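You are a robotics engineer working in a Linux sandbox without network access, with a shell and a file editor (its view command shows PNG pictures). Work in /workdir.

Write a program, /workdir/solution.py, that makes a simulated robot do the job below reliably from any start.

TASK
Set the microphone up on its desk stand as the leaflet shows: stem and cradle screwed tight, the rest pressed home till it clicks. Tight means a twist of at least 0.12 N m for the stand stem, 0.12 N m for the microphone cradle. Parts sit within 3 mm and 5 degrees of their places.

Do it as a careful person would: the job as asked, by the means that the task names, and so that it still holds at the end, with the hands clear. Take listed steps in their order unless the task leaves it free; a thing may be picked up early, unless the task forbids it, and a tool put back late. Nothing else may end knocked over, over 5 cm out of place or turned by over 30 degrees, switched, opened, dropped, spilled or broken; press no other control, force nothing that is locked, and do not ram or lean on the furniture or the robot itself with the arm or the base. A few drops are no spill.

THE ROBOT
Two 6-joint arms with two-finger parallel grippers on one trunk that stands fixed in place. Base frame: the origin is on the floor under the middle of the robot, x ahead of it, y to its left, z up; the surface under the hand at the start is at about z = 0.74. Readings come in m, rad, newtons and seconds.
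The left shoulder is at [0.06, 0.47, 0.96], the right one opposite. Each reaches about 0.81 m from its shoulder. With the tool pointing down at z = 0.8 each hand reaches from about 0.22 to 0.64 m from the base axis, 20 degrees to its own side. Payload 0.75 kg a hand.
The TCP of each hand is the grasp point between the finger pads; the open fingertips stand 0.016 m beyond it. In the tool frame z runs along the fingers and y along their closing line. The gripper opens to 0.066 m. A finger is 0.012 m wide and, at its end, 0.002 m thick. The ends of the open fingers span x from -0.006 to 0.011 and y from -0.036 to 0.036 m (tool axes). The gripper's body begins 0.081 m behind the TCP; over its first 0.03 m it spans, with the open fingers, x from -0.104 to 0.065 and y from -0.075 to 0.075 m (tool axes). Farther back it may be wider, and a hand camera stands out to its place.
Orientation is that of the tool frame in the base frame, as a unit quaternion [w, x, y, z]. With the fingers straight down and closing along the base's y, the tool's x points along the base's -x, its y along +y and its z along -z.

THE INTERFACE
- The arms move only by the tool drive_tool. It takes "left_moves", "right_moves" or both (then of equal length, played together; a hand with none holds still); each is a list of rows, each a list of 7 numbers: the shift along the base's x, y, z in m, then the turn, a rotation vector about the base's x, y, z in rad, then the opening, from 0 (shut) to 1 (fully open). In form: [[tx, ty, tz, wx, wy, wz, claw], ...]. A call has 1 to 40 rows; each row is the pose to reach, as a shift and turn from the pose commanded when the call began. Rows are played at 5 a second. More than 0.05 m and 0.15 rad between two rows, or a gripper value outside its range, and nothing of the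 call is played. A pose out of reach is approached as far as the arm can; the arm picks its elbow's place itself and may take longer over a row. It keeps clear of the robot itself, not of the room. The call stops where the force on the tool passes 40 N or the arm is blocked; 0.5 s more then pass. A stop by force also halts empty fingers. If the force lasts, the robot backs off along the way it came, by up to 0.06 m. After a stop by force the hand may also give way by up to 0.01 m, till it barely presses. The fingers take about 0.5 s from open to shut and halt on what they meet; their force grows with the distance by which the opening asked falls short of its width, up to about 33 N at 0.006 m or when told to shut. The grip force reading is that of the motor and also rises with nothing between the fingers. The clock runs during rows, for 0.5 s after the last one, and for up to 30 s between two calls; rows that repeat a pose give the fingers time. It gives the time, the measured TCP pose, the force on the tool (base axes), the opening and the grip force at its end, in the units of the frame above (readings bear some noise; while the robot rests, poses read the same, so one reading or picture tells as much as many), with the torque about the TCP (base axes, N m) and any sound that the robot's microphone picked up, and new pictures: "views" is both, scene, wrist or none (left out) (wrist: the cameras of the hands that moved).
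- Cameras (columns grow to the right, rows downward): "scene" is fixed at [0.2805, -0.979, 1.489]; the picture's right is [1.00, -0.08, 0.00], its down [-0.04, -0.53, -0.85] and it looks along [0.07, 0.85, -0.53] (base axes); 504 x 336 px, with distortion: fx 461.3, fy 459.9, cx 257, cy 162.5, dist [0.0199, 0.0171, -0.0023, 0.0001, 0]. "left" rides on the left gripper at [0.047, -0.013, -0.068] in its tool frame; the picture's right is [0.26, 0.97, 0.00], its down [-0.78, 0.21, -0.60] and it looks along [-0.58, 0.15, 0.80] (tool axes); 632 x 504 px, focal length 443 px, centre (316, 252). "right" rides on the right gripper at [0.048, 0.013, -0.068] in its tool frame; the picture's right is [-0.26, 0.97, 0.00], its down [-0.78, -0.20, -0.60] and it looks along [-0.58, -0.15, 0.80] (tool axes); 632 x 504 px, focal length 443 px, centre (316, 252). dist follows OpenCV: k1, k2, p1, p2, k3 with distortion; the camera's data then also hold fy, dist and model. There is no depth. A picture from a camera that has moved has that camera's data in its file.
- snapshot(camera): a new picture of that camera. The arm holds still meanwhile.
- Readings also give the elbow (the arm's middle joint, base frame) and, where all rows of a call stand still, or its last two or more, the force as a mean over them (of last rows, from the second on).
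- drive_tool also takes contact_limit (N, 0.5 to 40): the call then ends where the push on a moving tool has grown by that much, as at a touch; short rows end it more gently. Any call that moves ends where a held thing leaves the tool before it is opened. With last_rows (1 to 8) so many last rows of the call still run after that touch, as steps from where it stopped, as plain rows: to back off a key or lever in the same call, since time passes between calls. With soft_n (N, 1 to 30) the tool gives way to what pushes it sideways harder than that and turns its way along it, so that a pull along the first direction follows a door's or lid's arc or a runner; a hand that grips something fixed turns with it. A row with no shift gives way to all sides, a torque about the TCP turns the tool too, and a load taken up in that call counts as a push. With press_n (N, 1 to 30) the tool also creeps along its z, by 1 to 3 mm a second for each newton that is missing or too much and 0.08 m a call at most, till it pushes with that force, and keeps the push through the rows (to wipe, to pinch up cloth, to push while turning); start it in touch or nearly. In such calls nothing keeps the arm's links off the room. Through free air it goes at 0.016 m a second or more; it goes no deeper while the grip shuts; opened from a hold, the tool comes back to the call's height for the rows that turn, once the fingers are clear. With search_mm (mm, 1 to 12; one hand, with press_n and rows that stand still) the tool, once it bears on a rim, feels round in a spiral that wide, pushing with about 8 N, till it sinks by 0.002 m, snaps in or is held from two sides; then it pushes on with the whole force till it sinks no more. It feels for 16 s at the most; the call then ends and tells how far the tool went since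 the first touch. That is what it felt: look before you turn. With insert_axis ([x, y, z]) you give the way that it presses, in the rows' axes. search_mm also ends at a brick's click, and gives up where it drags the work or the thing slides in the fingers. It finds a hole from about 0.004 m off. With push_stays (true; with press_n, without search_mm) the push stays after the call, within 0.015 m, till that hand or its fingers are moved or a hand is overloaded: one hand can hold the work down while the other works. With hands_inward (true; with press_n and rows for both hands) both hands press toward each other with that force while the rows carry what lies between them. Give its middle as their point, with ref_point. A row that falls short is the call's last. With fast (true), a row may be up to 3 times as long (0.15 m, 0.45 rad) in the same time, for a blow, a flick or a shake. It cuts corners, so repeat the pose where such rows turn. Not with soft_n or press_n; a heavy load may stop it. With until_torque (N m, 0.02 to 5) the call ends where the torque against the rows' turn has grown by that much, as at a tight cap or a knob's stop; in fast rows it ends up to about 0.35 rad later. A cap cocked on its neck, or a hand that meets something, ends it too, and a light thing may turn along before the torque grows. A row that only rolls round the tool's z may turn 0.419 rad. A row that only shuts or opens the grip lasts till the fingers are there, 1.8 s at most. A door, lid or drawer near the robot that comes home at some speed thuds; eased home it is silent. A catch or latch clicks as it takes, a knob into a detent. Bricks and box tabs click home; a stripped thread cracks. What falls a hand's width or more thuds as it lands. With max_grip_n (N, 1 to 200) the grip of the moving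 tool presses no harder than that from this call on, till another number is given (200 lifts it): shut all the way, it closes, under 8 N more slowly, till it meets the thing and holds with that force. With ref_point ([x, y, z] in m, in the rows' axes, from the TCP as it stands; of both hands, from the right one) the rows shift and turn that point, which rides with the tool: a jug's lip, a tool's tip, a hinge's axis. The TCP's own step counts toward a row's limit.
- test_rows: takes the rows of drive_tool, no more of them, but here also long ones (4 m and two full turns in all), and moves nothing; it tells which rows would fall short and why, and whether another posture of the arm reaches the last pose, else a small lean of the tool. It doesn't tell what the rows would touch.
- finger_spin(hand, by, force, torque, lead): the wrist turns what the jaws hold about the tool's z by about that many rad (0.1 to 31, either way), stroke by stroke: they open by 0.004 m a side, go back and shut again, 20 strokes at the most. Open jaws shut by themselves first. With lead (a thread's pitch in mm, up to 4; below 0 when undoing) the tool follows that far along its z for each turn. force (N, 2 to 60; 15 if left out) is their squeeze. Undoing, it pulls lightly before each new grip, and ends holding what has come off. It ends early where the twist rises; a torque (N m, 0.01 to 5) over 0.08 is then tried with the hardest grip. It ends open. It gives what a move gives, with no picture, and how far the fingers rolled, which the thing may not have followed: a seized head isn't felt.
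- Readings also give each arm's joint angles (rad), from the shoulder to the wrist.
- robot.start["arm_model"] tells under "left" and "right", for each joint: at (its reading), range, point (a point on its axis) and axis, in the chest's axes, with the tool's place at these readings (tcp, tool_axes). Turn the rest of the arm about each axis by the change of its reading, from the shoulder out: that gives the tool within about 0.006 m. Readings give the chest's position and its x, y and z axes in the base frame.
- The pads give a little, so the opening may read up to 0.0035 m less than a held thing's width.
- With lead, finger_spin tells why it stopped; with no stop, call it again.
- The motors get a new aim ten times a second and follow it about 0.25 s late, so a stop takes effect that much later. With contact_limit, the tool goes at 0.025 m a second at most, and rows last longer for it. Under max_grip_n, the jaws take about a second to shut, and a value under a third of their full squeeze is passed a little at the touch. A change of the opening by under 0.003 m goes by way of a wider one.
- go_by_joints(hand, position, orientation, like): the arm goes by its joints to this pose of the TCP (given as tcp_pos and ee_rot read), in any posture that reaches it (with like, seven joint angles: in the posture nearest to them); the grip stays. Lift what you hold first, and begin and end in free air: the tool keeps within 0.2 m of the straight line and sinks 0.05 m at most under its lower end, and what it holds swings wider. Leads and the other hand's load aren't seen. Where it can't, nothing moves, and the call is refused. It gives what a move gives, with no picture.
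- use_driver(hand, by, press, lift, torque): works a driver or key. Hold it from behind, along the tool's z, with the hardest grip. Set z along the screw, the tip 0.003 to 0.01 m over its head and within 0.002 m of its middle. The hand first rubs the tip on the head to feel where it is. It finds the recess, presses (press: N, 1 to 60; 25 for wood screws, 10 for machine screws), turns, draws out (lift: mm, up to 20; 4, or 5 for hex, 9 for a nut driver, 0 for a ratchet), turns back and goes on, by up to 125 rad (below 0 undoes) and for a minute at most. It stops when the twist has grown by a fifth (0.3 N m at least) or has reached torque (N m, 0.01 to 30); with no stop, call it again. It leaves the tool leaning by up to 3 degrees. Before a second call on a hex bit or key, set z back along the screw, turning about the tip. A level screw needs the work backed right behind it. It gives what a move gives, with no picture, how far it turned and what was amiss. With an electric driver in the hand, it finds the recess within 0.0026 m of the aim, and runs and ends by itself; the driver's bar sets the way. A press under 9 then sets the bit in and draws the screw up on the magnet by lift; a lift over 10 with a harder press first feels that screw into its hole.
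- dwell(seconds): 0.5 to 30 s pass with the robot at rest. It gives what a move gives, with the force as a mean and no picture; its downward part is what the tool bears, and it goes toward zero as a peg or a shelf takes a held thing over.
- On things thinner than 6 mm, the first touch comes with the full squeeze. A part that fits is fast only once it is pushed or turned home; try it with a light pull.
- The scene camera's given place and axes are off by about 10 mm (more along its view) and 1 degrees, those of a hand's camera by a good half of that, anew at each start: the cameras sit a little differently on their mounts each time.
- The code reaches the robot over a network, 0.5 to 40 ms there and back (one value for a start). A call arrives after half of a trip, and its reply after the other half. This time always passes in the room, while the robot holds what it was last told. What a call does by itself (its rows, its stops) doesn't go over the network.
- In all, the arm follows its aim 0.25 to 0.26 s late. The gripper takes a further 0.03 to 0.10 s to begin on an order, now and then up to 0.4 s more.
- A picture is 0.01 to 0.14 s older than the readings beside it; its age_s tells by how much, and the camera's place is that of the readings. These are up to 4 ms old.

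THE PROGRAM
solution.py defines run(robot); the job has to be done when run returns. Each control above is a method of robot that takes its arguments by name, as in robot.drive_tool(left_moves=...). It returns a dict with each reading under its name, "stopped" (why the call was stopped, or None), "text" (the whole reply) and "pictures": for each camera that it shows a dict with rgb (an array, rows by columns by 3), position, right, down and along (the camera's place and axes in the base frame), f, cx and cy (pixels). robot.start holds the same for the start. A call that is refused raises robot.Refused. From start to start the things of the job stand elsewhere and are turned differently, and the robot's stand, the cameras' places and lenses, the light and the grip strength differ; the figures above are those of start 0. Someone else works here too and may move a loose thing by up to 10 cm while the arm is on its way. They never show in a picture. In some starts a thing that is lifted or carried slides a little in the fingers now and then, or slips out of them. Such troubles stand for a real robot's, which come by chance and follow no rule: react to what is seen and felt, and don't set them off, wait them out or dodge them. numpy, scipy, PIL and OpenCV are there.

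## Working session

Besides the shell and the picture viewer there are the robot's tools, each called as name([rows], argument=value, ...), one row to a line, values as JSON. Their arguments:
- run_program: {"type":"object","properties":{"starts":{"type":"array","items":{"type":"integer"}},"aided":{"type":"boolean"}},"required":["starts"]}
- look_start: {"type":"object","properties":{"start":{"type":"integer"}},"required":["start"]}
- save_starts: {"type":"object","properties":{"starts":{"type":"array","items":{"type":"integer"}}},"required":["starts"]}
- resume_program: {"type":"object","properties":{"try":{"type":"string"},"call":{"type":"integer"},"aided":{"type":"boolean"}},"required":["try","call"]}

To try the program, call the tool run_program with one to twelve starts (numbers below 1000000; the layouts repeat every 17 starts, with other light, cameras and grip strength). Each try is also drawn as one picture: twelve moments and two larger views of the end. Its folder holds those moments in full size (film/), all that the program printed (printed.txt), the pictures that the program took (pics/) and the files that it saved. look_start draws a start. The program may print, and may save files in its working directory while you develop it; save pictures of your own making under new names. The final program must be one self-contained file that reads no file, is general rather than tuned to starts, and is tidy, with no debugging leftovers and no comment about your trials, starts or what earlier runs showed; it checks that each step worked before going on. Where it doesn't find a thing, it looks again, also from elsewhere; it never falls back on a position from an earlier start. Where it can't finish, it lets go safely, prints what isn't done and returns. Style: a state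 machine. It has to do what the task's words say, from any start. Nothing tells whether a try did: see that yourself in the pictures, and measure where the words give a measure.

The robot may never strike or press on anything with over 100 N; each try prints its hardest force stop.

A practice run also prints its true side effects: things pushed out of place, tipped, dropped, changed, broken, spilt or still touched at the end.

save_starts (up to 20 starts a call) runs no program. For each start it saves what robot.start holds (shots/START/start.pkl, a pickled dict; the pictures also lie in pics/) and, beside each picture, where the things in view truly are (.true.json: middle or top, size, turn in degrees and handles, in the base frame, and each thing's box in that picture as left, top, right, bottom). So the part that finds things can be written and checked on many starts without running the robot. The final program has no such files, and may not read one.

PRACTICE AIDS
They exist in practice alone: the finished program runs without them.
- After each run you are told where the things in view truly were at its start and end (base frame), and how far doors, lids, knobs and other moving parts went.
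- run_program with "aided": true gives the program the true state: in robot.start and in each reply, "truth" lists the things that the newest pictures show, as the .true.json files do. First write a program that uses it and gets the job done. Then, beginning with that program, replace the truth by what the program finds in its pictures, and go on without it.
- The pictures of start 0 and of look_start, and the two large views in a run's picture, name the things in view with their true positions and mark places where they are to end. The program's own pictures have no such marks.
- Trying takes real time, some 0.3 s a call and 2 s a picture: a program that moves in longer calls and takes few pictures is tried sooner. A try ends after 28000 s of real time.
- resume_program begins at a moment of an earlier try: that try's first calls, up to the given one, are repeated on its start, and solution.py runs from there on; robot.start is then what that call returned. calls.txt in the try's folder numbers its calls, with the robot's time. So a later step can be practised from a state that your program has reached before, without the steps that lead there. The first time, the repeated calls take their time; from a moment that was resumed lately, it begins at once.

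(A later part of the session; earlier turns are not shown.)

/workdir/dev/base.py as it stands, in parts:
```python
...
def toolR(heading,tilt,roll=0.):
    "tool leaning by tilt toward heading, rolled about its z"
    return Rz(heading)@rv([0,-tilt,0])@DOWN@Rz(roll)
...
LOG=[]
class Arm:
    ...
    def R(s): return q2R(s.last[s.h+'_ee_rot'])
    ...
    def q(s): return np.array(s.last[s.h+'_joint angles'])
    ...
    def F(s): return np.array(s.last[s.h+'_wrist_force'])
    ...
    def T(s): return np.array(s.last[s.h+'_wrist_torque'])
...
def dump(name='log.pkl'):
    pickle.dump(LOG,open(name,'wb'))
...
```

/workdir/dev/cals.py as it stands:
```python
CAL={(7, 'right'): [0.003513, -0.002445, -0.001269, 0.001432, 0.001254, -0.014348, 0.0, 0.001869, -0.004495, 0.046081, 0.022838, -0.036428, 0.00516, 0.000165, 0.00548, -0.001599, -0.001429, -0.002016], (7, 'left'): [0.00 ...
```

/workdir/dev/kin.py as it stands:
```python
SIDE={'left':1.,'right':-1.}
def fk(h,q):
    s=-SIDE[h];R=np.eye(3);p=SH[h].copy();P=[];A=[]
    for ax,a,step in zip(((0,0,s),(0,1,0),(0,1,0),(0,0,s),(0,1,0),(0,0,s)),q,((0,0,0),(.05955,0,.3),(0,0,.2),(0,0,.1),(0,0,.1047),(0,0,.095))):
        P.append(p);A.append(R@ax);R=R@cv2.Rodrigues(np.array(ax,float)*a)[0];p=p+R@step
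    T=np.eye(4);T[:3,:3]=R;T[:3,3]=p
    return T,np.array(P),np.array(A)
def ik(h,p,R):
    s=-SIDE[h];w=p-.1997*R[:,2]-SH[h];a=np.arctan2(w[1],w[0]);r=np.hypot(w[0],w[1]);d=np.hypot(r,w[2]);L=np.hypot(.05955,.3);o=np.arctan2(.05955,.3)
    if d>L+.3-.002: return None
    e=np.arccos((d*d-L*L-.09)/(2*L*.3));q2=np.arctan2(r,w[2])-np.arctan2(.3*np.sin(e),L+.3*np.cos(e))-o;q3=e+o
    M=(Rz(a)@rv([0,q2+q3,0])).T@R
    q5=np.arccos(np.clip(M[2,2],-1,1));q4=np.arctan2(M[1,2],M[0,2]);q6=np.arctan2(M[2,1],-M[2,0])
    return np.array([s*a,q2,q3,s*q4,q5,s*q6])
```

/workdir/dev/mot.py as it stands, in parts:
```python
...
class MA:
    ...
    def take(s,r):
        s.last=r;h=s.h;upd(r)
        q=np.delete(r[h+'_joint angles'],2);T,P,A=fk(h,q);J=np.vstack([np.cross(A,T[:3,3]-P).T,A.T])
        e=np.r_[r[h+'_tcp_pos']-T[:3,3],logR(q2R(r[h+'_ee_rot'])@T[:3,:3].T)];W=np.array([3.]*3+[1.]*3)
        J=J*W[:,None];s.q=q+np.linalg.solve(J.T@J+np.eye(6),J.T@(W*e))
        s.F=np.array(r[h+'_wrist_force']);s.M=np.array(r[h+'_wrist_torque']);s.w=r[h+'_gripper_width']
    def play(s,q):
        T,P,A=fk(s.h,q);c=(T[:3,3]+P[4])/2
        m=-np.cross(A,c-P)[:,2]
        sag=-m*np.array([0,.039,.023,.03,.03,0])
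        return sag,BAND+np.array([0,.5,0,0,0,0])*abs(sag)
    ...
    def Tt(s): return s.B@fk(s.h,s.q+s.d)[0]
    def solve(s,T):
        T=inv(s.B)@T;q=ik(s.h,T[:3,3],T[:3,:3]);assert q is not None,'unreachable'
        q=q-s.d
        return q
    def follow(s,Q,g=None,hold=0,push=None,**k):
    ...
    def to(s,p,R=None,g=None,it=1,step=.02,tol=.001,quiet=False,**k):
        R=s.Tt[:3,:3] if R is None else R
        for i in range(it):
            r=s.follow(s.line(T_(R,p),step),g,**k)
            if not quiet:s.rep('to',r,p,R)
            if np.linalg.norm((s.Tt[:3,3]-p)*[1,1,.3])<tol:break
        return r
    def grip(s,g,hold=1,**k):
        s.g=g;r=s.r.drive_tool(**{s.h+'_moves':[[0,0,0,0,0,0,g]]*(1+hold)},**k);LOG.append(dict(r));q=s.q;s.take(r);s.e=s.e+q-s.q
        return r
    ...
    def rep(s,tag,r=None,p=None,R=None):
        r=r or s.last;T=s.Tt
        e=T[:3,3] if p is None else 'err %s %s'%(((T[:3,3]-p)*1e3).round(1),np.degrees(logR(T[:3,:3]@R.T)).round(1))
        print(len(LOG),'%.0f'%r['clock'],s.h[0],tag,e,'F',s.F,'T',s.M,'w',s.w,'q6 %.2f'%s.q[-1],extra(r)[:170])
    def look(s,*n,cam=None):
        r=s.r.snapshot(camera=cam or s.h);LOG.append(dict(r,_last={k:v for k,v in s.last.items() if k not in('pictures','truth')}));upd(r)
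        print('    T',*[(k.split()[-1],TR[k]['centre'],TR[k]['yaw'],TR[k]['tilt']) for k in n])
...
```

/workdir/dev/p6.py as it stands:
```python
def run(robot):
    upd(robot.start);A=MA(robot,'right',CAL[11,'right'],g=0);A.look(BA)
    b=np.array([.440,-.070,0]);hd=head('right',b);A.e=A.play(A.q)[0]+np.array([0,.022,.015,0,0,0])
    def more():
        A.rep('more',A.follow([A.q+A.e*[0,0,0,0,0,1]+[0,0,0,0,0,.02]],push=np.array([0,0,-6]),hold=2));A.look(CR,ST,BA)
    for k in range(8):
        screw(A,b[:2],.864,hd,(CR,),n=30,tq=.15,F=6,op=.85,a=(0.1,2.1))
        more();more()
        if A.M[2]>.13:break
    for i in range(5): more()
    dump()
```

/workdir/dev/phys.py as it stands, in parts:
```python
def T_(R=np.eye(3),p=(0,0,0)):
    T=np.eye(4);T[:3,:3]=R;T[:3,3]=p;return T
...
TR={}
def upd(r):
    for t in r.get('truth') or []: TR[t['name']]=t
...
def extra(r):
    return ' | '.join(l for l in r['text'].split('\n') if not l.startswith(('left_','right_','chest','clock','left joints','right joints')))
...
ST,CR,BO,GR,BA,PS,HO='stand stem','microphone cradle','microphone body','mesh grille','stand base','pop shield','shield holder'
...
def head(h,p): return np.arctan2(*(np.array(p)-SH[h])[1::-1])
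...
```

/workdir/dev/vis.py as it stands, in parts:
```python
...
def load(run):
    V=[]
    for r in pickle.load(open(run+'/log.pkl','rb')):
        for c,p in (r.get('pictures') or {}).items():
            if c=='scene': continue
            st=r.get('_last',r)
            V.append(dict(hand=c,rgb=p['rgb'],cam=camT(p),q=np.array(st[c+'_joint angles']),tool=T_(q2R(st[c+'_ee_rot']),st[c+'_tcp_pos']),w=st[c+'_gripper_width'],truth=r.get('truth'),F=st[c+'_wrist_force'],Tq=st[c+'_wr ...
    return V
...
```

resume_program(try="018_start11", call=229, aided=true)

```text
start 11: the program ran to its end; ended at 503 s after 122 calls; force stops 0; side effects: mic cradle is still touched; picture: runs/019_start11/film.png
truly, at the start (base frame, m): stand stem middle [0.336, -0.196, 0.78], turned 71.0 degrees; microphone cradle middle [0.588, -0.213, 0.763], turned -63.0 degrees; microphone body middle [0.444, -0.204, 0.799], turned -64.0 degrees; mesh grille middle [0.575, 0.025, 0.766], turned -119.0 degrees; pop shield middle [0.447, 0.076, 0.869], turned -7.0 degrees; shield holder middle [0.447, 0.076, 0.752], turned -7.0 degrees; new valve middle [0.45, 0.22, 0.791], turned -90.0 degrees; stand base middle [0.44, -0.078, 0.758], turned -90.0 degrees; valve holder middle [0.45, 0.22, 0.751], turned -90.0 degrees; milky valve middle [0.456, 0.369, 0.828], turned -90.0 degrees; preamp gain knob middle [0.413, 0.331, 0.764], turned to -140.0 degrees (shut -140.0, open 140.0); valve guard middle [0.456, 0.395, 0.859], turned -90.0 degrees; cassette album middle [0.435, -0.435, 0.774], turned -22.0 degrees; valve middle [0.456, 0.421, 0.828], turned -90.0 degrees
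truly, at the end (base frame, m): stand stem middle [0.44, -0.071, 0.801], turned 113.0 degrees; microphone cradle middle [0.44, -0.071, 0.855], turned 29.0 degrees; microphone body middle [0.444, -0.204, 0.799], turned -64.0 degrees; mesh grille middle [0.575, 0.025, 0.766], turned -119.0 degrees; pop shield middle [0.447, 0.076, 0.869], turned -10.0 degrees; stand base middle [0.439, -0.079, 0.758], turned -92.0 degrees; shield holder middle [0.447, 0.076, 0.752], turned -8.0 degrees; thumb nut middle [0.456, 0.327, 0.892], turned -90.0 degrees; new valve middle [0.45, 0.22, 0.791], turned -90.0 degrees; valve holder middle [0.45, 0.22, 0.751], turned -90.0 degrees; valve guard middle [0.456, 0.395, 0.859], turned -90.0 degrees; leaflet middle [0.768, -0.063, 0.873], turned -89.0 degrees; thumb nut middle [0.456, 0.463, 0.892], turned -90.0 degrees; milky valve middle [0.456, 0.369, 0.828], turned -90.0 degrees; valve middle [0.456, 0.421, 0.828], turned -90.0 degrees; preamp gain knob middle [0.413, 0.331, 0.764], turned to -140.0 degrees (shut -140.0, open 140.0)
truly, parts that move: preamp gain knob turns from -140 (shut) to 140 (open) degrees: -140 at the start, -140 to -140 on the way, -140 at the end
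2.2 0.03 0.0427     T ('cradle', [0.44, -0.07, 0.856], -174.0, 0)
turn 2.3 -0.06 0.0424 stopped in row 18 (right hand): the torque grew by the amount asked; the commanded pose is now the measured one    T ('cradle', [0.44, -0.071, 0.856], 105.0, 0)
99 483 r more [ 0.4407 -0.0714  0.8653] F [6.1 6.9 5.4] T [0.08 0.12 0.  ] w 0.0424 q6 1.54 
    T ('cradle', [0.44, -0.071, 0.855], 104.0, 0) ('stem', [0.44, -0.071, 0.801], 113.0, 0) ('base', [0.44, -0.079, 0.758], -92.0, 0)
101 484 r more [ 0.4406 -0.0714  0.865 ] F [5.4 5.9 5.4] T [0.11 0.12 0.  ] w 0.0424 q6 1.56 
    T ('cradle', [0.44, -0.071, 0.855], 103.0, 0) ('stem', [0.44, -0.071, 0.801], 113.0, 0) ('base', [0.44, -0.079, 0.758], -92.0, 0)
turn 1.4 -0.07 0.0426 stopped in row 15 (right hand): the torque grew by the amount asked; the commanded pose is now the measured one    T ('cradle', [0.44, -0.071, 0.855], 37.0, 0)
109 496 r more [ 0.4411 -0.0715  0.8617] F [2.3 1.4 4.5] T [0.38 0.02 0.  ] w 0.0426 q6 1.27 
    T ('cradle', [0.44, -0.071, 0.855], 37.0, 0) ('stem', [0.44, -0.071, 0.801], 113.0, 0) ('base', [0.439, -0.079, 0.758], -92.0, 0)
111 497 r more [ 0.4412 -0.0714  0.8618] F [1.2 0.6 3.5] T [ 0.41 -0.04  0.03] w 0.0426 q6 1.29 
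    T ('cradle', [0.44, -0.071, 0.855], 36.0, 0) ('stem', [0.44, -0.071, 0.801], 113.0, 0) ('base', [0.439, -0.079, 0.758], -92.0, 0)
113 498 r more [ 0.441  -0.0715  0.8616] F [2.8 2.1 4.6] T [ 0.46 -0.05  0.05] w 0.0426 q6 1.32 
    T ('cradle', [0.44, -0.071, 0.855], 34.0, 0) ('stem', [0.44, -0.071, 0.801], 113.0, 0) ('base', [0.439, -0.079, 0.758], -92.0, 0)
115 499 r more [ 0.4411 -0.0715  0.8617] F [0.9 1.2 3.2] T [ 0.56 -0.15  0.01] w 0.0426 q6 1.34 
    T ('cradle', [0.44, -0.071, 0.855], 33.0, 0) ('stem', [0.44, -0.071, 0.801], 113.0, 0) ('base', [0.439, -0.079, 0.758], -92.0, 0)
117 500 r more [ 0.4408 -0.0716  0.8615] F [1.9 2.4 3.1] T [ 0.41 -0.1   0.05] w 0.0426 q6 1.37 
    T ('cradle', [0.44, -0.071, 0.855], 32.0, 0) ('stem', [0.44, -0.071, 0.801], 113.0, 0) ('base', [0.439, -0.079, 0.758], -92.0, 0)
119 502 r more [ 0.4409 -0.0716  0.8616] F [1.8 2.4 3.5] T [ 0.45 -0.1   0.03] w 0.0426 q6 1.39 
    T ('cradle', [0.44, -0.071, 0.855], 30.0, 0) ('stem', [0.44, -0.071, 0.801], 113.0, 0) ('base', [0.439, -0.079, 0.758], -92.0, 0)
121 503 r more [ 0.441  -0.0716  0.8614] F [1.9 2.8 4.4] T [ 0.44 -0.08  0.  ] w 0.0426 q6 1.41 
    T ('cradle', [0.44, -0.071, 0.855], 29.0, 0) ('stem', [0.44, -0.071, 0.801], 113.0, 0) ('base', [0.439, -0.079, 0.758], -92.0, 0)
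```

```bash
cd /workdir; grep ^turn $(ls -d runs/* | tail -1)/printed.txt | cut -c1-190 
```

```text
turn 1.6 -0.04 0.0426 stopped in row 4 (right hand): the torque grew by the amount asked; the commanded pose is now the measured one    T ('cradle', [0.44, -0.07, 0.859], -59.0, 0)
turn 1.8 0.0 0.0426 stopped in row 3 (right hand): the torque grew by the amount asked; the commanded pose is now the measured one    T ('cradle', [0.44, -0.07, 0.859], -61.0, 0)
turn 5.1 0.04 0.0427     T ('cradle', [0.44, -0.07, 0.859], -175.0, 0)
turn 8.4 0.02 0.0426     T ('cradle', [0.44, -0.07, 0.858], 71.0, 0)
turn 12.9 0.03 0.0422     T ('cradle', [0.44, -0.07, 0.858], -43.0, 0)
turn 0.8 -0.06 0.0424 stopped in row 11 (right hand): the torque grew by the amount asked; the commanded pose is now the measured one    T ('cradle', [0.441, -0.07, 0.858], -91.0, 0)
turn 10.3 0.09 0.0429     T ('cradle', [0.44, -0.07, 0.857], 153.0, 0)
turn 14.2 0.08 0.0427     T ('cradle', [0.44, -0.071, 0.857], 39.0, 0)
turn 2.5 0.0 0.0419 stopped in row 5 (right hand): the torque grew by the amount asked; the commanded pose is now the measured one    T ('cradle', [0.439, -0.07, 0.857], 29.0, 0)
turn 3.1 -0.04 0.043 stopped in row 10 (right hand): the torque grew by the amount asked; the commanded pose is now the measured one    T ('cradle', [0.44, -0.07, 0.857], -14.0, 0)
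turn 2.8 -0.03 0.0422 stopped in row 12 (right hand): the torque grew by the amount asked; the commanded pose is now the measured one    T ('cradle', [0.44, -0.07, 0.856], -58.0, 0)
turn 12.2 0.03 0.0427     T ('cradle', [0.44, -0.07, 0.856], -174.0, 0)
turn 2.3 -0.06 0.0424 stopped in row 18 (right hand): the torque grew by the amount asked; the commanded pose is now the measured one    T ('cradle', [0.44, -0.071, 0.856], 105.0, 0)
turn 1.4 -0.07 0.0426 stopped in row 15 (right hand): the torque grew by the amount asked; the commanded pose is now the measured one    T ('cradle', [0.44, -0.071, 0.855], 37.0, 0)
```

```bash
cd /workdir; cat >> dev/mot.py <<'E'
def pure(A,a,step=.1,hold=0,**k):
    C=fk(A.h,A.q+A.e)[0];n=int(np.ceil(abs(a)/step));c=A.q+A.e;c[5]+=-SIDE[A.h]*a
    rows=[[0,0,0,*(C[:3,2]*a*(i+1)/n),A.g] for i in range(n)];rows+=[rows[-1]]*hold
    r=A.r.drive_tool(**{A.h+'_moves':[[float(x) for x in a] for a in rows]},**k);LOG.append(dict(r));A.take(r)
    A.e=np.zeros(6) if r['stopped'] else c-A.q
    return r
def screw(A,c,z,hd,names,tq=.2,n=14,a=(-.6,.6),op=.5,F=8):
    for i in range(n):
        p=np.array([*c,z])
        A.grip(op);A.to(p,toolR(hd,0,a[0]),quiet=True,it=2,tol=.002);A.grip(0)
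        A.follow([A.q+[0,0,0,0,0,-SIDE[A.h]*.02]],push=np.array([0,0,-F]))
        r=pure(A,a[1]-a[0],until_torque=tq)
        print('turn',A.F[2],A.M[2],A.w,r['stopped'] or '',end='');A.look(*names)
        if r['stopped'] or abs(TR[BA]['yaw']+90)>8 or A.w<.005: return
E
sed -i 's/tq=.15/tq=.1/; s/range(8)/range(4)/; s/(CR,),n=30/(CR,BA),n=30/' dev/p6.py
cat dev/base.py dev/kin.py dev/cals.py dev/phys.py dev/mot.py dev/p6.py > solution.py; tail -2 runs/019_start11/calls.txt
```

```text
350 502.7 s drive_tool
351 502.8 s snapshot
```

resume_program(try="019_start11", call=350, aided=true)

```text
start 11: the program ran to its end; ended at 559 s after 42 calls; force stops 0; side effects: mic cradle is still touched; picture: runs/020_start11/film.png
truly, at the start (base frame, m): stand stem middle [0.336, -0.196, 0.78], turned 71.0 degrees; microphone cradle middle [0.588, -0.213, 0.763], turned -63.0 degrees; microphone body middle [0.444, -0.204, 0.799], turned -64.0 degrees; mesh grille middle [0.575, 0.025, 0.766], turned -119.0 degrees; pop shield middle [0.447, 0.076, 0.869], turned -7.0 degrees; shield holder middle [0.447, 0.076, 0.752], turned -7.0 degrees; new valve middle [0.45, 0.22, 0.791], turned -90.0 degrees; stand base middle [0.44, -0.078, 0.758], turned -90.0 degrees; valve holder middle [0.45, 0.22, 0.751], turned -90.0 degrees; milky valve middle [0.456, 0.369, 0.828], turned -90.0 degrees; preamp gain knob middle [0.413, 0.331, 0.764], turned to -140.0 degrees (shut -140.0, open 140.0); valve guard middle [0.456, 0.395, 0.859], turned -90.0 degrees; cassette album middle [0.435, -0.435, 0.774], turned -22.0 degrees; valve middle [0.456, 0.421, 0.828], turned -90.0 degrees
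truly, at the end (base frame, m): stand stem middle [0.439, -0.071, 0.801], turned 113.0 degrees; microphone cradle middle [0.439, -0.071, 0.854], turned 9.0 degrees; microphone body middle [0.444, -0.204, 0.799], turned -64.0 degrees; mesh grille middle [0.575, 0.025, 0.766], turned -119.0 degrees; pop shield middle [0.447, 0.076, 0.869], turned -10.0 degrees; stand base middle [0.439, -0.079, 0.758], turned -92.0 degrees; shield holder middle [0.447, 0.076, 0.752], turned -8.0 degrees; thumb nut middle [0.456, 0.327, 0.892], turned -90.0 degrees; new valve middle [0.45, 0.22, 0.791], turned -90.0 degrees; valve holder middle [0.45, 0.22, 0.751], turned -90.0 degrees; valve guard middle [0.456, 0.395, 0.859], turned -90.0 degrees; leaflet middle [0.768, -0.063, 0.873], turned -89.0 degrees; thumb nut middle [0.456, 0.463, 0.892], turned -90.0 degrees; milky valve middle [0.456, 0.369, 0.828], turned -90.0 degrees; valve middle [0.456, 0.421, 0.828], turned -90.0 degrees; preamp gain knob middle [0.413, 0.331, 0.764], turned to -140.0 degrees (shut -140.0, open 140.0)
truly, parts that move: preamp gain knob turns from -140 (shut) to 140 (open) degrees: -140 at the start, -140 to -140 on the way, -140 at the end
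    T ('base', [0.439, -0.079, 0.758], -92.0, 0)
turn 8.1 -0.01 0.0429     T ('cradle', [0.439, -0.071, 0.855], -86.0, 0) ('base', [0.439, -0.079, 0.758], -92.0, 0)
turn 12.8 0.05 0.0422     T ('cradle', [0.439, -0.071, 0.854], 159.0, 0) ('base', [0.439, -0.079, 0.758], -92.0, 0)
turn 11.1 0.08 0.0424     T ('cradle', [0.439, -0.071, 0.854], 44.0, 0) ('base', [0.439, -0.079, 0.758], -92.0, 0)
turn 1.9 -0.2 0.0421 stopped in row 6 (right hand): the torque grew by the amount asked; the commanded pose is now the measured one    T ('cradle', [0.439, -0.071, 0.854], 15.0, 0) ('base', [0.439, -0.079, 0.758], -92.0, 0)
29 552 r more [ 0.4397 -0.0713  0.8638] F [4.1 6.1 5.3] T [ 0.37  0.04 -0.12] w 0.0421 q6 0.62 
    T ('cradle', [0.439, -0.071, 0.854], 15.0, 0) ('stem', [0.439, -0.071, 0.801], 114.0, 0) ('base', [0.439, -0.079, 0.758], -92.0, 0)
31 553 r more [ 0.4396 -0.0712  0.8638] F [0.5 0.6 4. ] T [0.31 0.05 0.14] w 0.0421 q6 0.62 
    T ('cradle', [0.439, -0.071, 0.854], 15.0, 0) ('stem', [0.439, -0.071, 0.801], 113.0, 0) ('base', [0.439, -0.079, 0.758], -92.0, 0)
33 554 r more [ 0.4397 -0.0713  0.8638] F [1.1 1.7 4.3] T [0.32 0.12 0.19] w 0.0421 q6 0.63 
    T ('cradle', [0.439, -0.071, 0.854], 14.0, 0) ('stem', [0.439, -0.071, 0.801], 113.0, 0) ('base', [0.439, -0.079, 0.758], -92.0, 0)
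35 555 r more [ 0.4396 -0.0714  0.864 ] F [0.7 1.  2.2] T [0.36 0.04 0.16] w 0.0421 q6 0.65 
    T ('cradle', [0.439, -0.071, 0.854], 13.0, 0) ('stem', [0.439, -0.071, 0.801], 113.0, 0) ('base', [0.439, -0.079, 0.758], -92.0, 0)
37 556 r more [ 0.4394 -0.0712  0.864 ] F [1.5 0.  2.6] T [0.37 0.11 0.23] w 0.0421 q6 0.68 
    T ('cradle', [0.439, -0.071, 0.854], 12.0, 0) ('stem', [0.439, -0.071, 0.801], 113.0, 0) ('base', [0.439, -0.079, 0.758], -92.0, 0)
39 558 r more [ 0.4396 -0.0713  0.864 ] F [1.5 0.2 3. ] T [0.4  0.06 0.22] w 0.0422 q6 0.70 
    T ('cradle', [0.439, -0.071, 0.854], 11.0, 0) ('stem', [0.439, -0.071, 0.801], 113.0, 0) ('base', [0.439, -0.079, 0.758], -92.0, 0)
41 559 r more [ 0.4396 -0.0712  0.8641] F [0.4 0.  4.5] T [0.69 0.   0.23] w 0.0422 q6 0.73 
    T ('cradle', [0.439, -0.071, 0.854], 9.0, 0) ('stem', [0.439, -0.071, 0.801], 113.0, 0) ('base', [0.439, -0.079, 0.758], -92.0, 0)
```

```bash
cd /workdir; cat > dev/p7.py <<'E'
def run(robot):
    upd(robot.start);A=MA(robot,'right',CAL[11,'right'],g=0);A.look(BA)
    b=np.array([.439,-.071,0]);hd=head('right',b);A.e=A.play(A.q)[0]+np.array([0,.022,.015,0,0,0])
    for i in range(6):
        r=pure(A,.05,hold=2);print(A.M[2],A.F[2],'%.3f'%A.q[5],extra(r),end='');A.look(CR,ST,BA)
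    A.grip(1);A.to(b+[0,0,.92],toolR(hd,0.1,.6))
    p=np.array([.444,-.204,.812]);R=toolR(head('right',p),0.5,0)
    A.to(p+[-.04,-.03,.13],R);A.to(p-.06*R[:,2],R);A.look(BO)
    A.to(p,R,it=2);A.grip(0);A.look(BO);A.rep('grip')
    A.to(p+[0,0,.16],R);R=toolR(hd,0.5,0)
    A.to(b+[0,0,.975],R);A.to(b+[0,0,.96],R,it=3);A.look(BO,CR)
    for z in (.945,.935,.925,.915):
        A.to(b+[0,0,z],R,step=.004);A.look(BO,CR)
    for F in (5,10,15,20):
        A.rep('push',A.follow([A.q],push=np.array([0,0,-F]),hold=3));A.look(BO,CR)
    dump()
E
cat dev/base.py dev/kin.py dev/cals.py dev/phys.py dev/mot.py dev/p7.py > solution.py; tail -2 runs/020_start11/calls.txt
```

```text
391 558.8 s drive_tool
392 558.9 s snapshot
```

resume_program(try="020_start11", call=391, aided=true)

```text
start 11: the program ran to its end; ended at 594 s after 42 calls; force stops 1, the hardest at 40 N; side effects: mic body is still touched; picture: runs/021_start11/film.png
truly, at the start (base frame, m): stand stem middle [0.336, -0.196, 0.78], turned 71.0 degrees; microphone cradle middle [0.588, -0.213, 0.763], turned -63.0 degrees; microphone body middle [0.444, -0.204, 0.799], turned -64.0 degrees; mesh grille middle [0.575, 0.025, 0.766], turned -119.0 degrees; pop shield middle [0.447, 0.076, 0.869], turned -7.0 degrees; shield holder middle [0.447, 0.076, 0.752], turned -7.0 degrees; new valve middle [0.45, 0.22, 0.791], turned -90.0 degrees; stand base middle [0.44, -0.078, 0.758], turned -90.0 degrees; valve holder middle [0.45, 0.22, 0.751], turned -90.0 degrees; milky valve middle [0.456, 0.369, 0.828], turned -90.0 degrees; preamp gain knob middle [0.413, 0.331, 0.764], turned to -140.0 degrees (shut -140.0, open 140.0); valve guard middle [0.456, 0.395, 0.859], turned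 -90.0 degrees; cassette album middle [0.435, -0.435, 0.774], turned -22.0 degrees; valve middle [0.456, 0.421, 0.828], turned -90.0 degrees
truly, at the end (base frame, m): stand stem middle [0.43, -0.065, 0.801], turned 101.0 degrees; microphone cradle middle [0.43, -0.065, 0.854], turned -7.0 degrees; microphone body middle [0.436, -0.074, 0.936], turned -56.0 degrees; mesh grille middle [0.575, 0.025, 0.766], turned -119.0 degrees; pop shield middle [0.447, 0.076, 0.869], turned -10.0 degrees; stand base middle [0.428, -0.073, 0.758], turned -105.0 degrees; shield holder middle [0.447, 0.076, 0.752], turned -8.0 degrees; thumb nut middle [0.456, 0.327, 0.892], turned -90.0 degrees; new valve middle [0.45, 0.22, 0.791], turned -90.0 degrees; valve guard middle [0.456, 0.395, 0.859], turned -90.0 degrees; thumb nut middle [0.456, 0.463, 0.892], turned -90.0 degrees; valve holder middle [0.45, 0.22, 0.751], turned -90.0 degrees; leaflet middle [0.768, -0.063, 0.873], turned -89.0 degrees; milky valve middle [0.456, 0.369, 0.828], turned -90.0 degrees; valve middle [0.456, 0.421, 0.828], turned -90.0 degrees; preamp gain knob middle [0.413, 0.331, 0.764], turned to -140.0 degrees (shut -140.0, open 140.0)
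truly, parts that move: preamp gain knob turns from -140 (shut) to 140 (open) degrees: -140 at the start, -140 to -140 on the way, -140 at the end
.5  0.1] F [-5.  -2.9  3.2] T [-0.16  0.15  0.05] w 0.0659 q6 0.01 
20 575 r to err [1.4 0.5 0.2] [ 0.4 -0.1 -0.2] F [-5.4 -3.3  1. ] T [ 0.1  -0.14 -0.06] w 0.0659 q6 -0.01 
    T ('body', [0.444, -0.204, 0.8], -65.0, 0)
22 576 r grip [ 0.4455 -0.2037  0.8117] F [-5.7 -3.5  2. ] T [ 0.06 -0.14  0.03] w 0.0286 q6 0.00 
23 578 r to err [ 0.4  0.5 -3. ] [-0.2  0.1  0.3] F [ 1.1 -0.1 -6.3] T [ 0.08 -0.19  0.  ] w 0.0286 q6 0.00 
24 580 r to err [-0.3 -0.7  1.3] [ 0.2  0.2 -0.1] F [-6.8 -6.2 -3.5] T [ 0.11 -0.11  0.01] w 0.0286 q6 0.01 
25 581 r to err [ 0.5 -0.5  0. ] [-0.1 -0.   0.2] F [0.5 0.9 0.9] T [-0.09  0.2  -0.06] w 0.0286 q6 0.00 
    T ('body', [0.438, -0.072, 0.947], -53.0, 0) ('cradle', [0.43, -0.065, 0.854], -7.0, 0)
27 583 r to err [1.3 0.8 3.6] [ 0.3 -0.5  0.2] F [1.4 1.3 7.5] T [-0.37  0.16  0.07] w 0.0286 q6 0.01 
    T ('body', [0.439, -0.071, 0.936], -53.0, 1) ('cradle', [0.43, -0.065, 0.854], -7.0, 0)
29 584 r to err [ 3.2  3.  13.9] [ 1.4 -1.5  0.1] F [ 0.9 -0.3 14. ] T [-0.32  0.04 -0.01] w 0.0286 q6 0.01 
    T ('body', [0.441, -0.068, 0.936], -54.0, 3) ('cradle', [0.43, -0.065, 0.854], -7.0, 0)
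31 586 r to err [ 6.   5.7 23.5] [ 2.6 -2.1 -0.1] F [-1.4 -2.5 24.3] T [-0.21  0.15  0.02] w 0.0286 q6 0.01 
    T ('body', [0.444, -0.065, 0.937], -55.0, 6) ('cradle', [0.43, -0.065, 0.854], -7.0, 0)
33 589 r to err [ 5.3  5.1 18.8] [ 2.2 -2.   0. ] F [-1.8 -2.2 31.7] T [-0.15  0.04 -0.02] w 0.029 q6 0.01 
    T ('body', [0.441, -0.067, 0.936], -57.0, 0) ('cradle', [0.43, -0.065, 0.854], -7.0, 0)
35 590 r push [ 0.4443 -0.0672  0.9257] F [-3.2 -2.1 28.6] T [ 0.12 -0.26  0.05] w 0.029 q6 0.01 
    T ('body', [0.441, -0.069, 0.936], -57.0, 1) ('cradle', [0.43, -0.065, 0.854], -7.0, 0)
37 591 r push [ 0.4408 -0.0706  0.9083] F [ 0.8  1.2 29.7] T [ 0.05 -0.21  0.  ] w 0.0286 q6 0.01 
    T ('body', [0.438, -0.071, 0.936], -56.0, 1) ('cradle', [0.43, -0.065, 0.854], -7.0, 0)
39 593 r push [ 0.4399 -0.072   0.9018] F [1.1 0.6 4.5] T [-0.2   0.28 -0.02] w 0.0286 q6 0.02 stops so far: 1, the hardest at 40 N | stopped in row 4 (right hand): the force on the tool passed its limit at 40 N (the readings are from after the stop); the commanded
    T ('body', [0.438, -0.072, 0.936], -57.0, 1) ('cradle', [0.43, -0.065, 0.854], -7.0, 0)
41 594 r push [ 0.4373 -0.0749  0.9018] F [ 7.8  7.3 16.6] T [ 0.4  -0.52 -0.02] w 0.0286 q6 0.02 stops so far: 1, the hardest at 40 N
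    T ('body', [0.436, -0.074, 0.936], -56.0, 2) ('cradle', [0.43, -0.065, 0.854], -7.0, 0)
```

```bash
cd /workdir; head -16 $(ls -d runs/* | tail -1)/printed.txt | cut -c1-190 
```

```text
    T ('base', [0.439, -0.079, 0.758], -92.0, 0)
0.23 4.1 0.775     T ('cradle', [0.439, -0.071, 0.854], 6.0, 0) ('stem', [0.439, -0.071, 0.801], 113.0, 0) ('base', [0.439, -0.079, 0.758], -92.0, 0)
0.2 2.1 0.834     T ('cradle', [0.437, -0.07, 0.854], 3.0, 0) ('stem', [0.437, -0.07, 0.801], 111.0, 0) ('base', [0.437, -0.078, 0.758], -94.0, 0)
0.2 -0.5 0.889     T ('cradle', [0.435, -0.069, 0.854], 0.0, 0) ('stem', [0.435, -0.069, 0.801], 108.0, 0) ('base', [0.434, -0.077, 0.758], -97.0, 0)
0.18 3.9 0.936     T ('cradle', [0.434, -0.068, 0.854], -2.0, 0) ('stem', [0.434, -0.068, 0.801], 106.0, 0) ('base', [0.432, -0.076, 0.758], -99.0, 0)
0.23 0.8 0.980     T ('cradle', [0.432, -0.066, 0.854], -5.0, 0) ('stem', [0.432, -0.067, 0.801], 104.0, 0) ('base', [0.43, -0.075, 0.758], -102.0, 0)
0.21 1.3 1.037     T ('cradle', [0.43, -0.065, 0.854], -7.0, 0) ('stem', [0.43, -0.065, 0.801], 101.0, 0) ('base', [0.428, -0.073, 0.758], -105.0, 0)
15 569 r to err [1.7 1.6 6.4] [ 0.7 -0.8 -1.2] F [ 9.1  9.8 -0.5] T [-0.09  0.    0.  ] w 0.0659 q6 0.64 
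16 571 r to err [ 0.1 -0.5  3.1] [ 0.1 -0.1 -0. ] F [ 5.7  5.3 -0.8] T [-0.13  0.07  0.04] w 0.0659 q6 -0.00 
17 572 r to err [-1.6  0.4  1.4] [-0.2  0.3 -0. ] F [ 0.4 -1.1  2.3] T [-0.04  0.18 -0.05] w 0.0659 q6 0.01 
    T ('body', [0.444, -0.204, 0.799], -64.0, 0)
19 574 r to err [0.9 1.5 1.8] [ 0.3 -0.5  0.1] F [-5.  -2.9  3.2] T [-0.16  0.15  0.05] w 0.0659 q6 0.01 
20 575 r to err [1.4 0.5 0.2] [ 0.4 -0.1 -0.2] F [-5.4 -3.3  1. ] T [ 0.1  -0.14 -0.06] w 0.0659 q6 -0.01 
    T ('body', [0.444, -0.204, 0.8], -65.0, 0)
22 576 r grip [ 0.4455 -0.2037  0.8117] F [-5.7 -3.5  2. ] T [ 0.06 -0.14  0.03] w 0.0286 q6 0.00 
23 578 r to err [ 0.4  0.5 -3. ] [-0.2  0.1  0.3] F [ 1.1 -0.1 -6.3] T [ 0.08 -0.19  0.  ] w 0.0286 q6 0.00 
```

```bash
cd /workdir; cat > dev/p7.py <<'E'
def run(robot):
    upd(robot.start);A=MA(robot,'right',CAL[11,'right'],g=0);A.look(BA)
    b=np.array([.4305,-.065,0]);hd=head('right',b);R=toolR(hd,0.5,0)
    A.to(b+[0,0,.975],R);A.to(b+[0,0,.96],R,it=3);A.look(BO,CR)
    for z in (.948,.938,.93):
        A.to(b+[0,0,z],R,step=.004);A.look(BO,CR)
    for F in (2,5,8,11,14,17):
        r=A.follow([A.solve(T_(R,b+[0,0,A.Tt[2,3]]))],push=np.array([0,0,-F]),hold=3);A.rep('push');A.look(BO,CR)
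        if 'click' in r['text']: print(r['text']);print(r.keys());break
    dump()
E
cat dev/base.py dev/kin.py dev/cals.py dev/phys.py dev/mot.py dev/p7.py > solution.py
```

```text
(no output)
```

resume_program(try="021_start11", call=415, aided=true)

```text
start 11: the program ran to its end; ended at 596 s after 24 calls; force stops 0; side effects: mic body is still touched; picture: runs/022_start11/film.png
truly, at the start (base frame, m): stand stem middle [0.336, -0.196, 0.78], turned 71.0 degrees; microphone cradle middle [0.588, -0.213, 0.763], turned -63.0 degrees; microphone body middle [0.444, -0.204, 0.799], turned -64.0 degrees; mesh grille middle [0.575, 0.025, 0.766], turned -119.0 degrees; pop shield middle [0.447, 0.076, 0.869], turned -7.0 degrees; shield holder middle [0.447, 0.076, 0.752], turned -7.0 degrees; new valve middle [0.45, 0.22, 0.791], turned -90.0 degrees; stand base middle [0.44, -0.078, 0.758], turned -90.0 degrees; valve holder middle [0.45, 0.22, 0.751], turned -90.0 degrees; milky valve middle [0.456, 0.369, 0.828], turned -90.0 degrees; preamp gain knob middle [0.413, 0.331, 0.764], turned to -140.0 degrees (shut -140.0, open 140.0); valve guard middle [0.456, 0.395, 0.859], turned -90.0 degrees; cassette album middle [0.435, -0.435, 0.774], turned -22.0 degrees; valve middle [0.456, 0.421, 0.828], turned -90.0 degrees
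truly, at the end (base frame, m): stand stem middle [0.43, -0.066, 0.801], turned 100.0 degrees; microphone cradle middle [0.429, -0.066, 0.854], turned -8.0 degrees; microphone body middle [0.428, -0.067, 0.911], turned -53.0 degrees; mesh grille middle [0.575, 0.025, 0.766], turned -119.0 degrees; pop shield middle [0.447, 0.076, 0.869], turned -10.0 degrees; stand base middle [0.428, -0.073, 0.758], turned -105.0 degrees; shield holder middle [0.447, 0.076, 0.752], turned -8.0 degrees; thumb nut middle [0.456, 0.327, 0.892], turned -90.0 degrees; new valve middle [0.45, 0.22, 0.791], turned -90.0 degrees; valve guard middle [0.456, 0.395, 0.859], turned -90.0 degrees; thumb nut middle [0.456, 0.463, 0.892], turned -90.0 degrees; valve holder middle [0.45, 0.22, 0.751], turned -90.0 degrees; milky valve middle [0.456, 0.369, 0.828], turned -90.0 degrees; leaflet middle [0.768, -0.063, 0.873], turned -89.0 degrees; valve middle [0.456, 0.421, 0.828], turned -90.0 degrees; preamp gain knob middle [0.413, 0.331, 0.764], turned to -140.0 degrees (shut -140.0, open 140.0)
truly, parts that move: preamp gain knob turns from -140 (shut) to 140 (open) degrees: -140 at the start, -140 to -140 on the way, -140 at the end
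    T ('base', [0.428, -0.073, 0.758], -105.0, 0)
2 581 r to err [-0.4  2.3  0.7] [ 0.1 -0.3  0.4] F [5.8 5.2 0.4] T [-0.11  0.19 -0.04] w 0.0286 q6 0.01 
3 582 r to err [ 1.5  0.5 -7.6] [-0.5  0.7  0.1] F [0.6 0.4 2.5] T [-0.18  0.13  0.04] w 0.0286 q6 0.00 
4 583 r to err [ 1.4 -0.  -1.4] [-0.1  0.2 -0.2] F [ 8.4  7.6 -1.8] T [-0.06  0.09  0.  ] w 0.0286 q6 0.01 
5 584 r to err [ 1.5 -0.4 -0.9] [-0.2 -0.  -0.2] F [ 8.4  7.5 -3.3] T [ 0.11  0.02 -0.02] w 0.0286 q6 0.02 
    T ('body', [0.431, -0.066, 0.946], -52.0, 0) ('cradle', [0.43, -0.065, 0.854], -7.0, 0)
7 585 r to err [-0.8  0.1  2.4] [-0.2  0.1  0.1] F [0.9 1.  2.2] T [-0.18  0.07  0.  ] w 0.0286 q6 0.01 
    T ('body', [0.429, -0.066, 0.938], -51.0, 0) ('cradle', [0.43, -0.065, 0.854], -7.0, 0)
9 586 r to err [0.4 0.6 1.9] [ 0.5 -0.1 -0. ] F [1.1 1.2 0.4] T [-0.11  0.16 -0.01] w 0.0286 q6 0.01 
    T ('body', [0.43, -0.065, 0.927], -52.0, 0) ('cradle', [0.43, -0.065, 0.854], -7.0, 0)
11 587 r to err [0.2 0.1 2. ] [ 0.3 -0.3 -0.1] F [1.6 1.8 1.9] T [-0.06  0.15 -0.03] w 0.0286 q6 0.01 
    T ('body', [0.43, -0.066, 0.919], -52.0, 0) ('cradle', [0.43, -0.065, 0.854], -7.0, 0)
13 589 r push [ 0.4297 -0.0657  0.9307] F [ 0.2 -0.3 -0.6] T [ 0.35 -0.23  0.  ] w 0.0286 q6 0.00 
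    T ('body', [0.429, -0.066, 0.918], -52.0, 2) ('cradle', [0.43, -0.065, 0.854], -7.0, 0)
15 590 r push [ 0.4289 -0.0663  0.9262] F [1.5 2.7 1. ] T [ 0.35 -0.22  0.01] w 0.0286 q6 0.02 
    T ('body', [0.428, -0.067, 0.913], -53.0, 3) ('cradle', [0.43, -0.065, 0.854], -7.0, 0)
17 592 r push [ 0.4289 -0.0665  0.9234] F [ 5.3  6.5 10.7] T [-0.09  0.25  0.06] w 0.0286 q6 0.01 heard: snap
    T ('body', [0.427, -0.067, 0.911], -53.0, 2) ('cradle', [0.429, -0.066, 0.854], -8.0, 1)
19 593 r push [ 0.4292 -0.0665  0.9231] F [ 7.4  9.2 14.5] T [-0.14  0.19  0.  ] w 0.0286 q6 0.01 
    T ('body', [0.428, -0.067, 0.911], -53.0, 2) ('cradle', [0.429, -0.066, 0.854], -8.0, 1)
21 594 r push [ 0.4292 -0.0665  0.923 ] F [ 5.6  7.  18.5] T [-0.07  0.14 -0.03] w 0.0286 q6 0.01 
    T ('body', [0.428, -0.067, 0.911], -53.0, 2) ('cradle', [0.429, -0.066, 0.854], -8.0, 1)
23 596 r push [ 0.4295 -0.0668  0.9232] F [ 5.3  7.3 20. ] T [ 0.32 -0.21 -0.01] w 0.0286 q6 0.01 
    T ('body', [0.428, -0.067, 0.911], -53.0, 2) ('cradle', [0.429, -0.066, 0.854], -8.0, 1)
```

```bash
cd /workdir; python3 - <<'E'
import pickle
L=pickle.load(open('runs/022_start11/log.pkl','rb'))
print({k:v for k,v in L[16].items() if not k.startswith(('left','right','truth','text'))})
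E
cat > dev/p8.py <<'E'
def run(robot):
    upd(robot.start);A=MA(robot,'right',CAL[11,'right'],g=0);A.look(BA);A.e=A.play(A.q)[0]+np.array([0,.04,.028,0,0,0])
    b=np.array([.4295,-.0655,0]);hd=head('right',b)
    A.follow([A.q],push=np.array([0,0,-1]),hold=1);A.grip(1);A.look(BO,CR,BA);T=A.Tt;A.to(T[:3,3]-.09*T[:3,2],quiet=True);A.look(BO,CR,BA)
    R=toolR(1.3,.9);p=np.array([.575,.025,.765])
    A.to([.45,-.2,1.0],quiet=True);A.to([.555,-.08,.9],R,quiet=True);A.to(p-.06*R[:,2],R);A.look(GR);A.to(p,R,it=2);A.grip(0);A.look(GR)
    A.to(p+[-.01,-.05,.1],R,quiet=True);A.to([.5,-.13,1.03],toolR(1.1,.8),quiet=True);R=toolR(hd,.9)
    A.to(b+[0,0,1.03],R,quiet=True);A.to(b+[0,0,1.005],R,it=3);A.look(GR,BO)
    for z in (.99,.975):
        A.to(b+[0,0,z],R,step=.004);A.look(GR,BO)
    for F in (2,5,8,11,14,17):
        r=A.follow([A.solve(T_(R,b+[0,0,A.Tt[2,3]]))],push=np.array([0,0,-F]),hold=3);A.rep('push');A.look(GR,BO)
        if 'snap' in r['text']: break
    A.follow([A.q],push=np.array([0,0,-1]),hold=1);A.grip(1);T=A.Tt;A.to(T[:3,3]-.09*T[:3,2],quiet=True);A.look(GR,BO,CR,BA)
    dump()
E
cat dev/base.py dev/kin.py dev/cals.py dev/phys.py dev/mot.py dev/p8.py > solution.py; tail -2 runs/022_start11/calls.txt
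```

```text
{'stopped': None, 'clock': 591.7, 'chest position': [0.0001, -0.0, 0.96], 'chest axes': [[1.0, 0.0, 0.0], [0.0, 1.0, -0.0001], [0.0, 0.0001, 1.0]], 'heard': 'snap', 'pictures': {}}
438 595.9 s drive_tool
439 595.9 s snapshot
```

resume_program(try="022_start11", call=438, aided=true)

```text
start 11: the program ran to its end; ended at 627 s after 33 calls; force stops 0; side effects: none; picture: runs/023_start11/film.png
truly, at the start (base frame, m): stand stem middle [0.336, -0.196, 0.78], turned 71.0 degrees; microphone cradle middle [0.588, -0.213, 0.763], turned -63.0 degrees; microphone body middle [0.444, -0.204, 0.799], turned -64.0 degrees; mesh grille middle [0.575, 0.025, 0.766], turned -119.0 degrees; pop shield middle [0.447, 0.076, 0.869], turned -7.0 degrees; shield holder middle [0.447, 0.076, 0.752], turned -7.0 degrees; new valve middle [0.45, 0.22, 0.791], turned -90.0 degrees; stand base middle [0.44, -0.078, 0.758], turned -90.0 degrees; valve holder middle [0.45, 0.22, 0.751], turned -90.0 degrees; milky valve middle [0.456, 0.369, 0.828], turned -90.0 degrees; preamp gain knob middle [0.413, 0.331, 0.764], turned to -140.0 degrees (shut -140.0, open 140.0); valve guard middle [0.456, 0.395, 0.859], turned -90.0 degrees; cassette album middle [0.435, -0.435, 0.774], turned -22.0 degrees; valve middle [0.456, 0.421, 0.828], turned -90.0 degrees
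truly, at the end (base frame, m): stand stem middle [0.43, -0.066, 0.801], turned 100.0 degrees; microphone cradle middle [0.43, -0.066, 0.854], turned -8.0 degrees; microphone body middle [0.43, -0.066, 0.91], turned -53.0 degrees; mesh grille middle [0.43, -0.066, 0.962], turned -145.0 degrees; pop shield middle [0.447, 0.076, 0.869], turned -10.0 degrees; stand base middle [0.428, -0.073, 0.758], turned -105.0 degrees; thumb nut middle [0.456, 0.327, 0.892], turned -90.0 degrees; valve guard middle [0.456, 0.395, 0.859], turned -90.0 degrees; thumb nut middle [0.456, 0.463, 0.892], turned -90.0 degrees; shield holder middle [0.447, 0.076, 0.752], turned -8.0 degrees; milky valve middle [0.456, 0.369, 0.828], turned -90.0 degrees; valve middle [0.456, 0.421, 0.828], turned -90.0 degrees; preamp gain knob middle [0.413, 0.331, 0.764], turned to -140.0 degrees (shut -140.0, open 140.0); new valve middle [0.45, 0.22, 0.791], turned -90.0 degrees; valve holder middle [0.45, 0.22, 0.751], turned -90.0 degrees; valve preamp middle [0.48, 0.395, 0.817], turned -90.0 degrees
truly, parts that move: preamp gain knob turns from -140 (shut) to 140 (open) degrees: -140 at the start, -140 to -140 on the way, -140 at the end
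    T ('base', [0.428, -0.073, 0.758], -105.0, 0)
    T ('body', [0.43, -0.066, 0.91], -53.0, 0) ('cradle', [0.43, -0.066, 0.854], -8.0, 0) ('base', [0.428, -0.073, 0.758], -105.0, 0)
    T ('body', [0.43, -0.066, 0.91], -53.0, 0) ('cradle', [0.43, -0.066, 0.854], -8.0, 0) ('base', [0.428, -0.073, 0.758], -105.0, 0)
9 606 r to err [-2.5  3.5  0.6] [ 0.2 -0.1  0.5] F [-5.5 -4.1  3.7] T [-0.03  0.1   0.19] w 0.0658 q6 -1.49 
    T ('grille', [0.575, 0.025, 0.766], -119.0, 0)
11 607 r to err [-4.  -2.5  4.4] [ 0.3 -0.2  0.2] F [-12.1  -8.2   5.3] T [ 0.07 -0.08 -0.18] w 0.0658 q6 -1.29 right hand out of reach, approached as far as the arm can: row 3 (row 3: joint 2 at its end (1 is at the shoulder); short by 0.006 m and 0.0 rad)
12 608 r to err [-3.9 -2.5  4.5] [ 0.2 -0.3  0.3] F [-12.3  -8.6   3.9] T [ 0.05 -0.09 -0.17] w 0.0658 q6 -1.29 right hand out of reach, approached as far as the arm can: row 1 (row 1: joint 2 at its end (1 is at the shoulder); short by 0.006 m and 0.0 rad)
    T ('grille', [0.572, 0.026, 0.766], -119.0, 0)
18 616 r to err [ 1.7 -1.7 -1.4] [-0.2 -0.2 -0.5] F [ 0.9 -0.2  2.7] T [-0.06  0.17 -0.01] w 0.0358 q6 0.03 
19 617 r to err [-0.8 -0.8 -1.8] [-0.1  0.3  0. ] F [ 1.1  0.8 -4.1] T [ 0.07 -0.17  0.02] w 0.0358 q6 -0.00 
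20 618 r to err [0.1 0.1 1.2] [-0.1 -0.2  0.2] F [-0.3 -0.4 -2.8] T [-0.12  0.05  0.02] w 0.0358 q6 -0.00 
    T ('grille', [0.431, -0.063, 1.003], -145.0, 0) ('body', [0.43, -0.066, 0.91], -53.0, 0)
22 619 r to err [-1.6 -1.9 -1. ] [ 0.1  0.4 -0.4] F [ 1.2 -0.5  3.2] T [-0.11  0.18 -0.01] w 0.0358 q6 0.01 
    T ('grille', [0.43, -0.065, 0.986], -146.0, 0) ('body', [0.43, -0.066, 0.91], -53.0, 0)
24 621 r to err [-1.   0.1  0.4] [ 0.1 -0.3  0.4] F [-0.2 -0.2  2.5] T [ 0.01 -0.12  0.  ] w 0.0358 q6 -0.03 
    T ('grille', [0.43, -0.063, 0.972], -145.0, 0) ('body', [0.43, -0.065, 0.91], -53.0, 0)
26 622 r push [ 0.428  -0.0684  0.971 ] F [2.7 1.9 3.8] T [ 0.08  0.05 -0.03] w 0.0358 q6 -0.02 
    T ('grille', [0.43, -0.066, 0.968], -146.0, 1) ('body', [0.43, -0.066, 0.91], -53.0, 0)
28 624 r push [ 0.428  -0.0691  0.9658] F [3.  4.8 6.7] T [-0.18 -0.07  0.  ] w 0.0358 q6 -0.03 heard: snap
    T ('grille', [0.429, -0.067, 0.962], -145.0, 0) ('body', [0.429, -0.066, 0.91], -53.0, 0)
    T ('grille', [0.43, -0.066, 0.962], -145.0, 0) ('body', [0.43, -0.066, 0.91], -53.0, 0) ('cradle', [0.43, -0.066, 0.854], -8.0, 0) ('base', [0.428, -0.073, 0.758], -105.0, 0)
```

```bash
cd /workdir; head -10 $(ls -d runs/* | tail -1)/printed.txt | cut -c1-190 
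```

```text
    T ('base', [0.428, -0.073, 0.758], -105.0, 0)
    T ('body', [0.43, -0.066, 0.91], -53.0, 0) ('cradle', [0.43, -0.066, 0.854], -8.0, 0) ('base', [0.428, -0.073, 0.758], -105.0, 0)
    T ('body', [0.43, -0.066, 0.91], -53.0, 0) ('cradle', [0.43, -0.066, 0.854], -8.0, 0) ('base', [0.428, -0.073, 0.758], -105.0, 0)
9 606 r to err [-2.5  3.5  0.6] [ 0.2 -0.1  0.5] F [-5.5 -4.1  3.7] T [-0.03  0.1   0.19] w 0.0658 q6 -1.49 
    T ('grille', [0.575, 0.025, 0.766], -119.0, 0)
11 607 r to err [-4.  -2.5  4.4] [ 0.3 -0.2  0.2] F [-12.1  -8.2   5.3] T [ 0.07 -0.08 -0.18] w 0.0658 q6 -1.29 right hand out of reach, approached as far as the arm can: row 3 (row 3: joint
12 608 r to err [-3.9 -2.5  4.5] [ 0.2 -0.3  0.3] F [-12.3  -8.6   3.9] T [ 0.05 -0.09 -0.17] w 0.0658 q6 -1.29 right hand out of reach, approached as far as the arm can: row 1 (row 1: joint
    T ('grille', [0.572, 0.026, 0.766], -119.0, 0)
18 616 r to err [ 1.7 -1.7 -1.4] [-0.2 -0.2 -0.5] F [ 0.9 -0.2  2.7] T [-0.06  0.17 -0.01] w 0.0358 q6 0.03 
19 617 r to err [-0.8 -0.8 -1.8] [-0.1  0.3  0. ] F [ 1.1  0.8 -4.1] T [ 0.07 -0.17  0.02] w 0.0358 q6 -0.00 
```

```bash
cd /workdir; cat > dev/p9.py <<'E'
def run(robot):
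    upd(robot.start);A=MA(robot,'right',CAL[11,'right'],g=1)
    h=np.radians(22);R=toolR(h,1.2);p=np.array([.447,.076,.818])
    A.to([.3,-.15,1.03],toolR(hd:=.8,.8),quiet=True);A.to([.32,.02,.9],toolR(h,1.1),quiet=True)
    A.to(p-.07*R[:,2],R,g=.6);A.look(PS,HO);A.to(p,R,it=2);A.grip(0);A.rep('grip');A.look(PS,HO)
    A.to(p+[0,0,.05],R,step=.01);A.look(PS,HO)
    A.to([.33,.04,.88],R);A.look(PS);d=np.radians(75-TR[PS]['yaw']);R2=toolR(h+d,1.2)
    s=np.array([.43,-.066,0])+.0601*np.array([np.cos(-1.833),np.sin(-1.833),0])
    A.to([.32,-.12,.88],toolR(h+d/2,1.2),quiet=True);A.to(s+[0,-.01,.875],R2);A.look(PS,BA);A.to(s+[0,0,.853],R2,it=3);A.look(PS,BA)
    for z in (.843,.835):
        A.to(s+[0,0,z],R2,step=.004);A.look(PS,BA)
    for F in (2,5,8,11,14,17):
        r=A.follow([A.solve(T_(R2,s+[0,0,A.Tt[2,3]]))],push=np.array([0,0,-F]),hold=3);A.rep('push');A.look(PS,BA)
        if 'snap' in r['text']: break
    A.follow([A.q],push=np.array([0,0,-1]),hold=1);A.grip(1);T=A.Tt;A.to(T[:3,3]-.09*T[:3,2],quiet=True);A.look(PS,BA)
    dump()
E
cat dev/base.py dev/kin.py dev/cals.py dev/phys.py dev/mot.py dev/p9.py > solution.py; tail -2 runs/023_start11/calls.txt
```

```text
470 627.3 s drive_tool
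471 627.3 s snapshot
```

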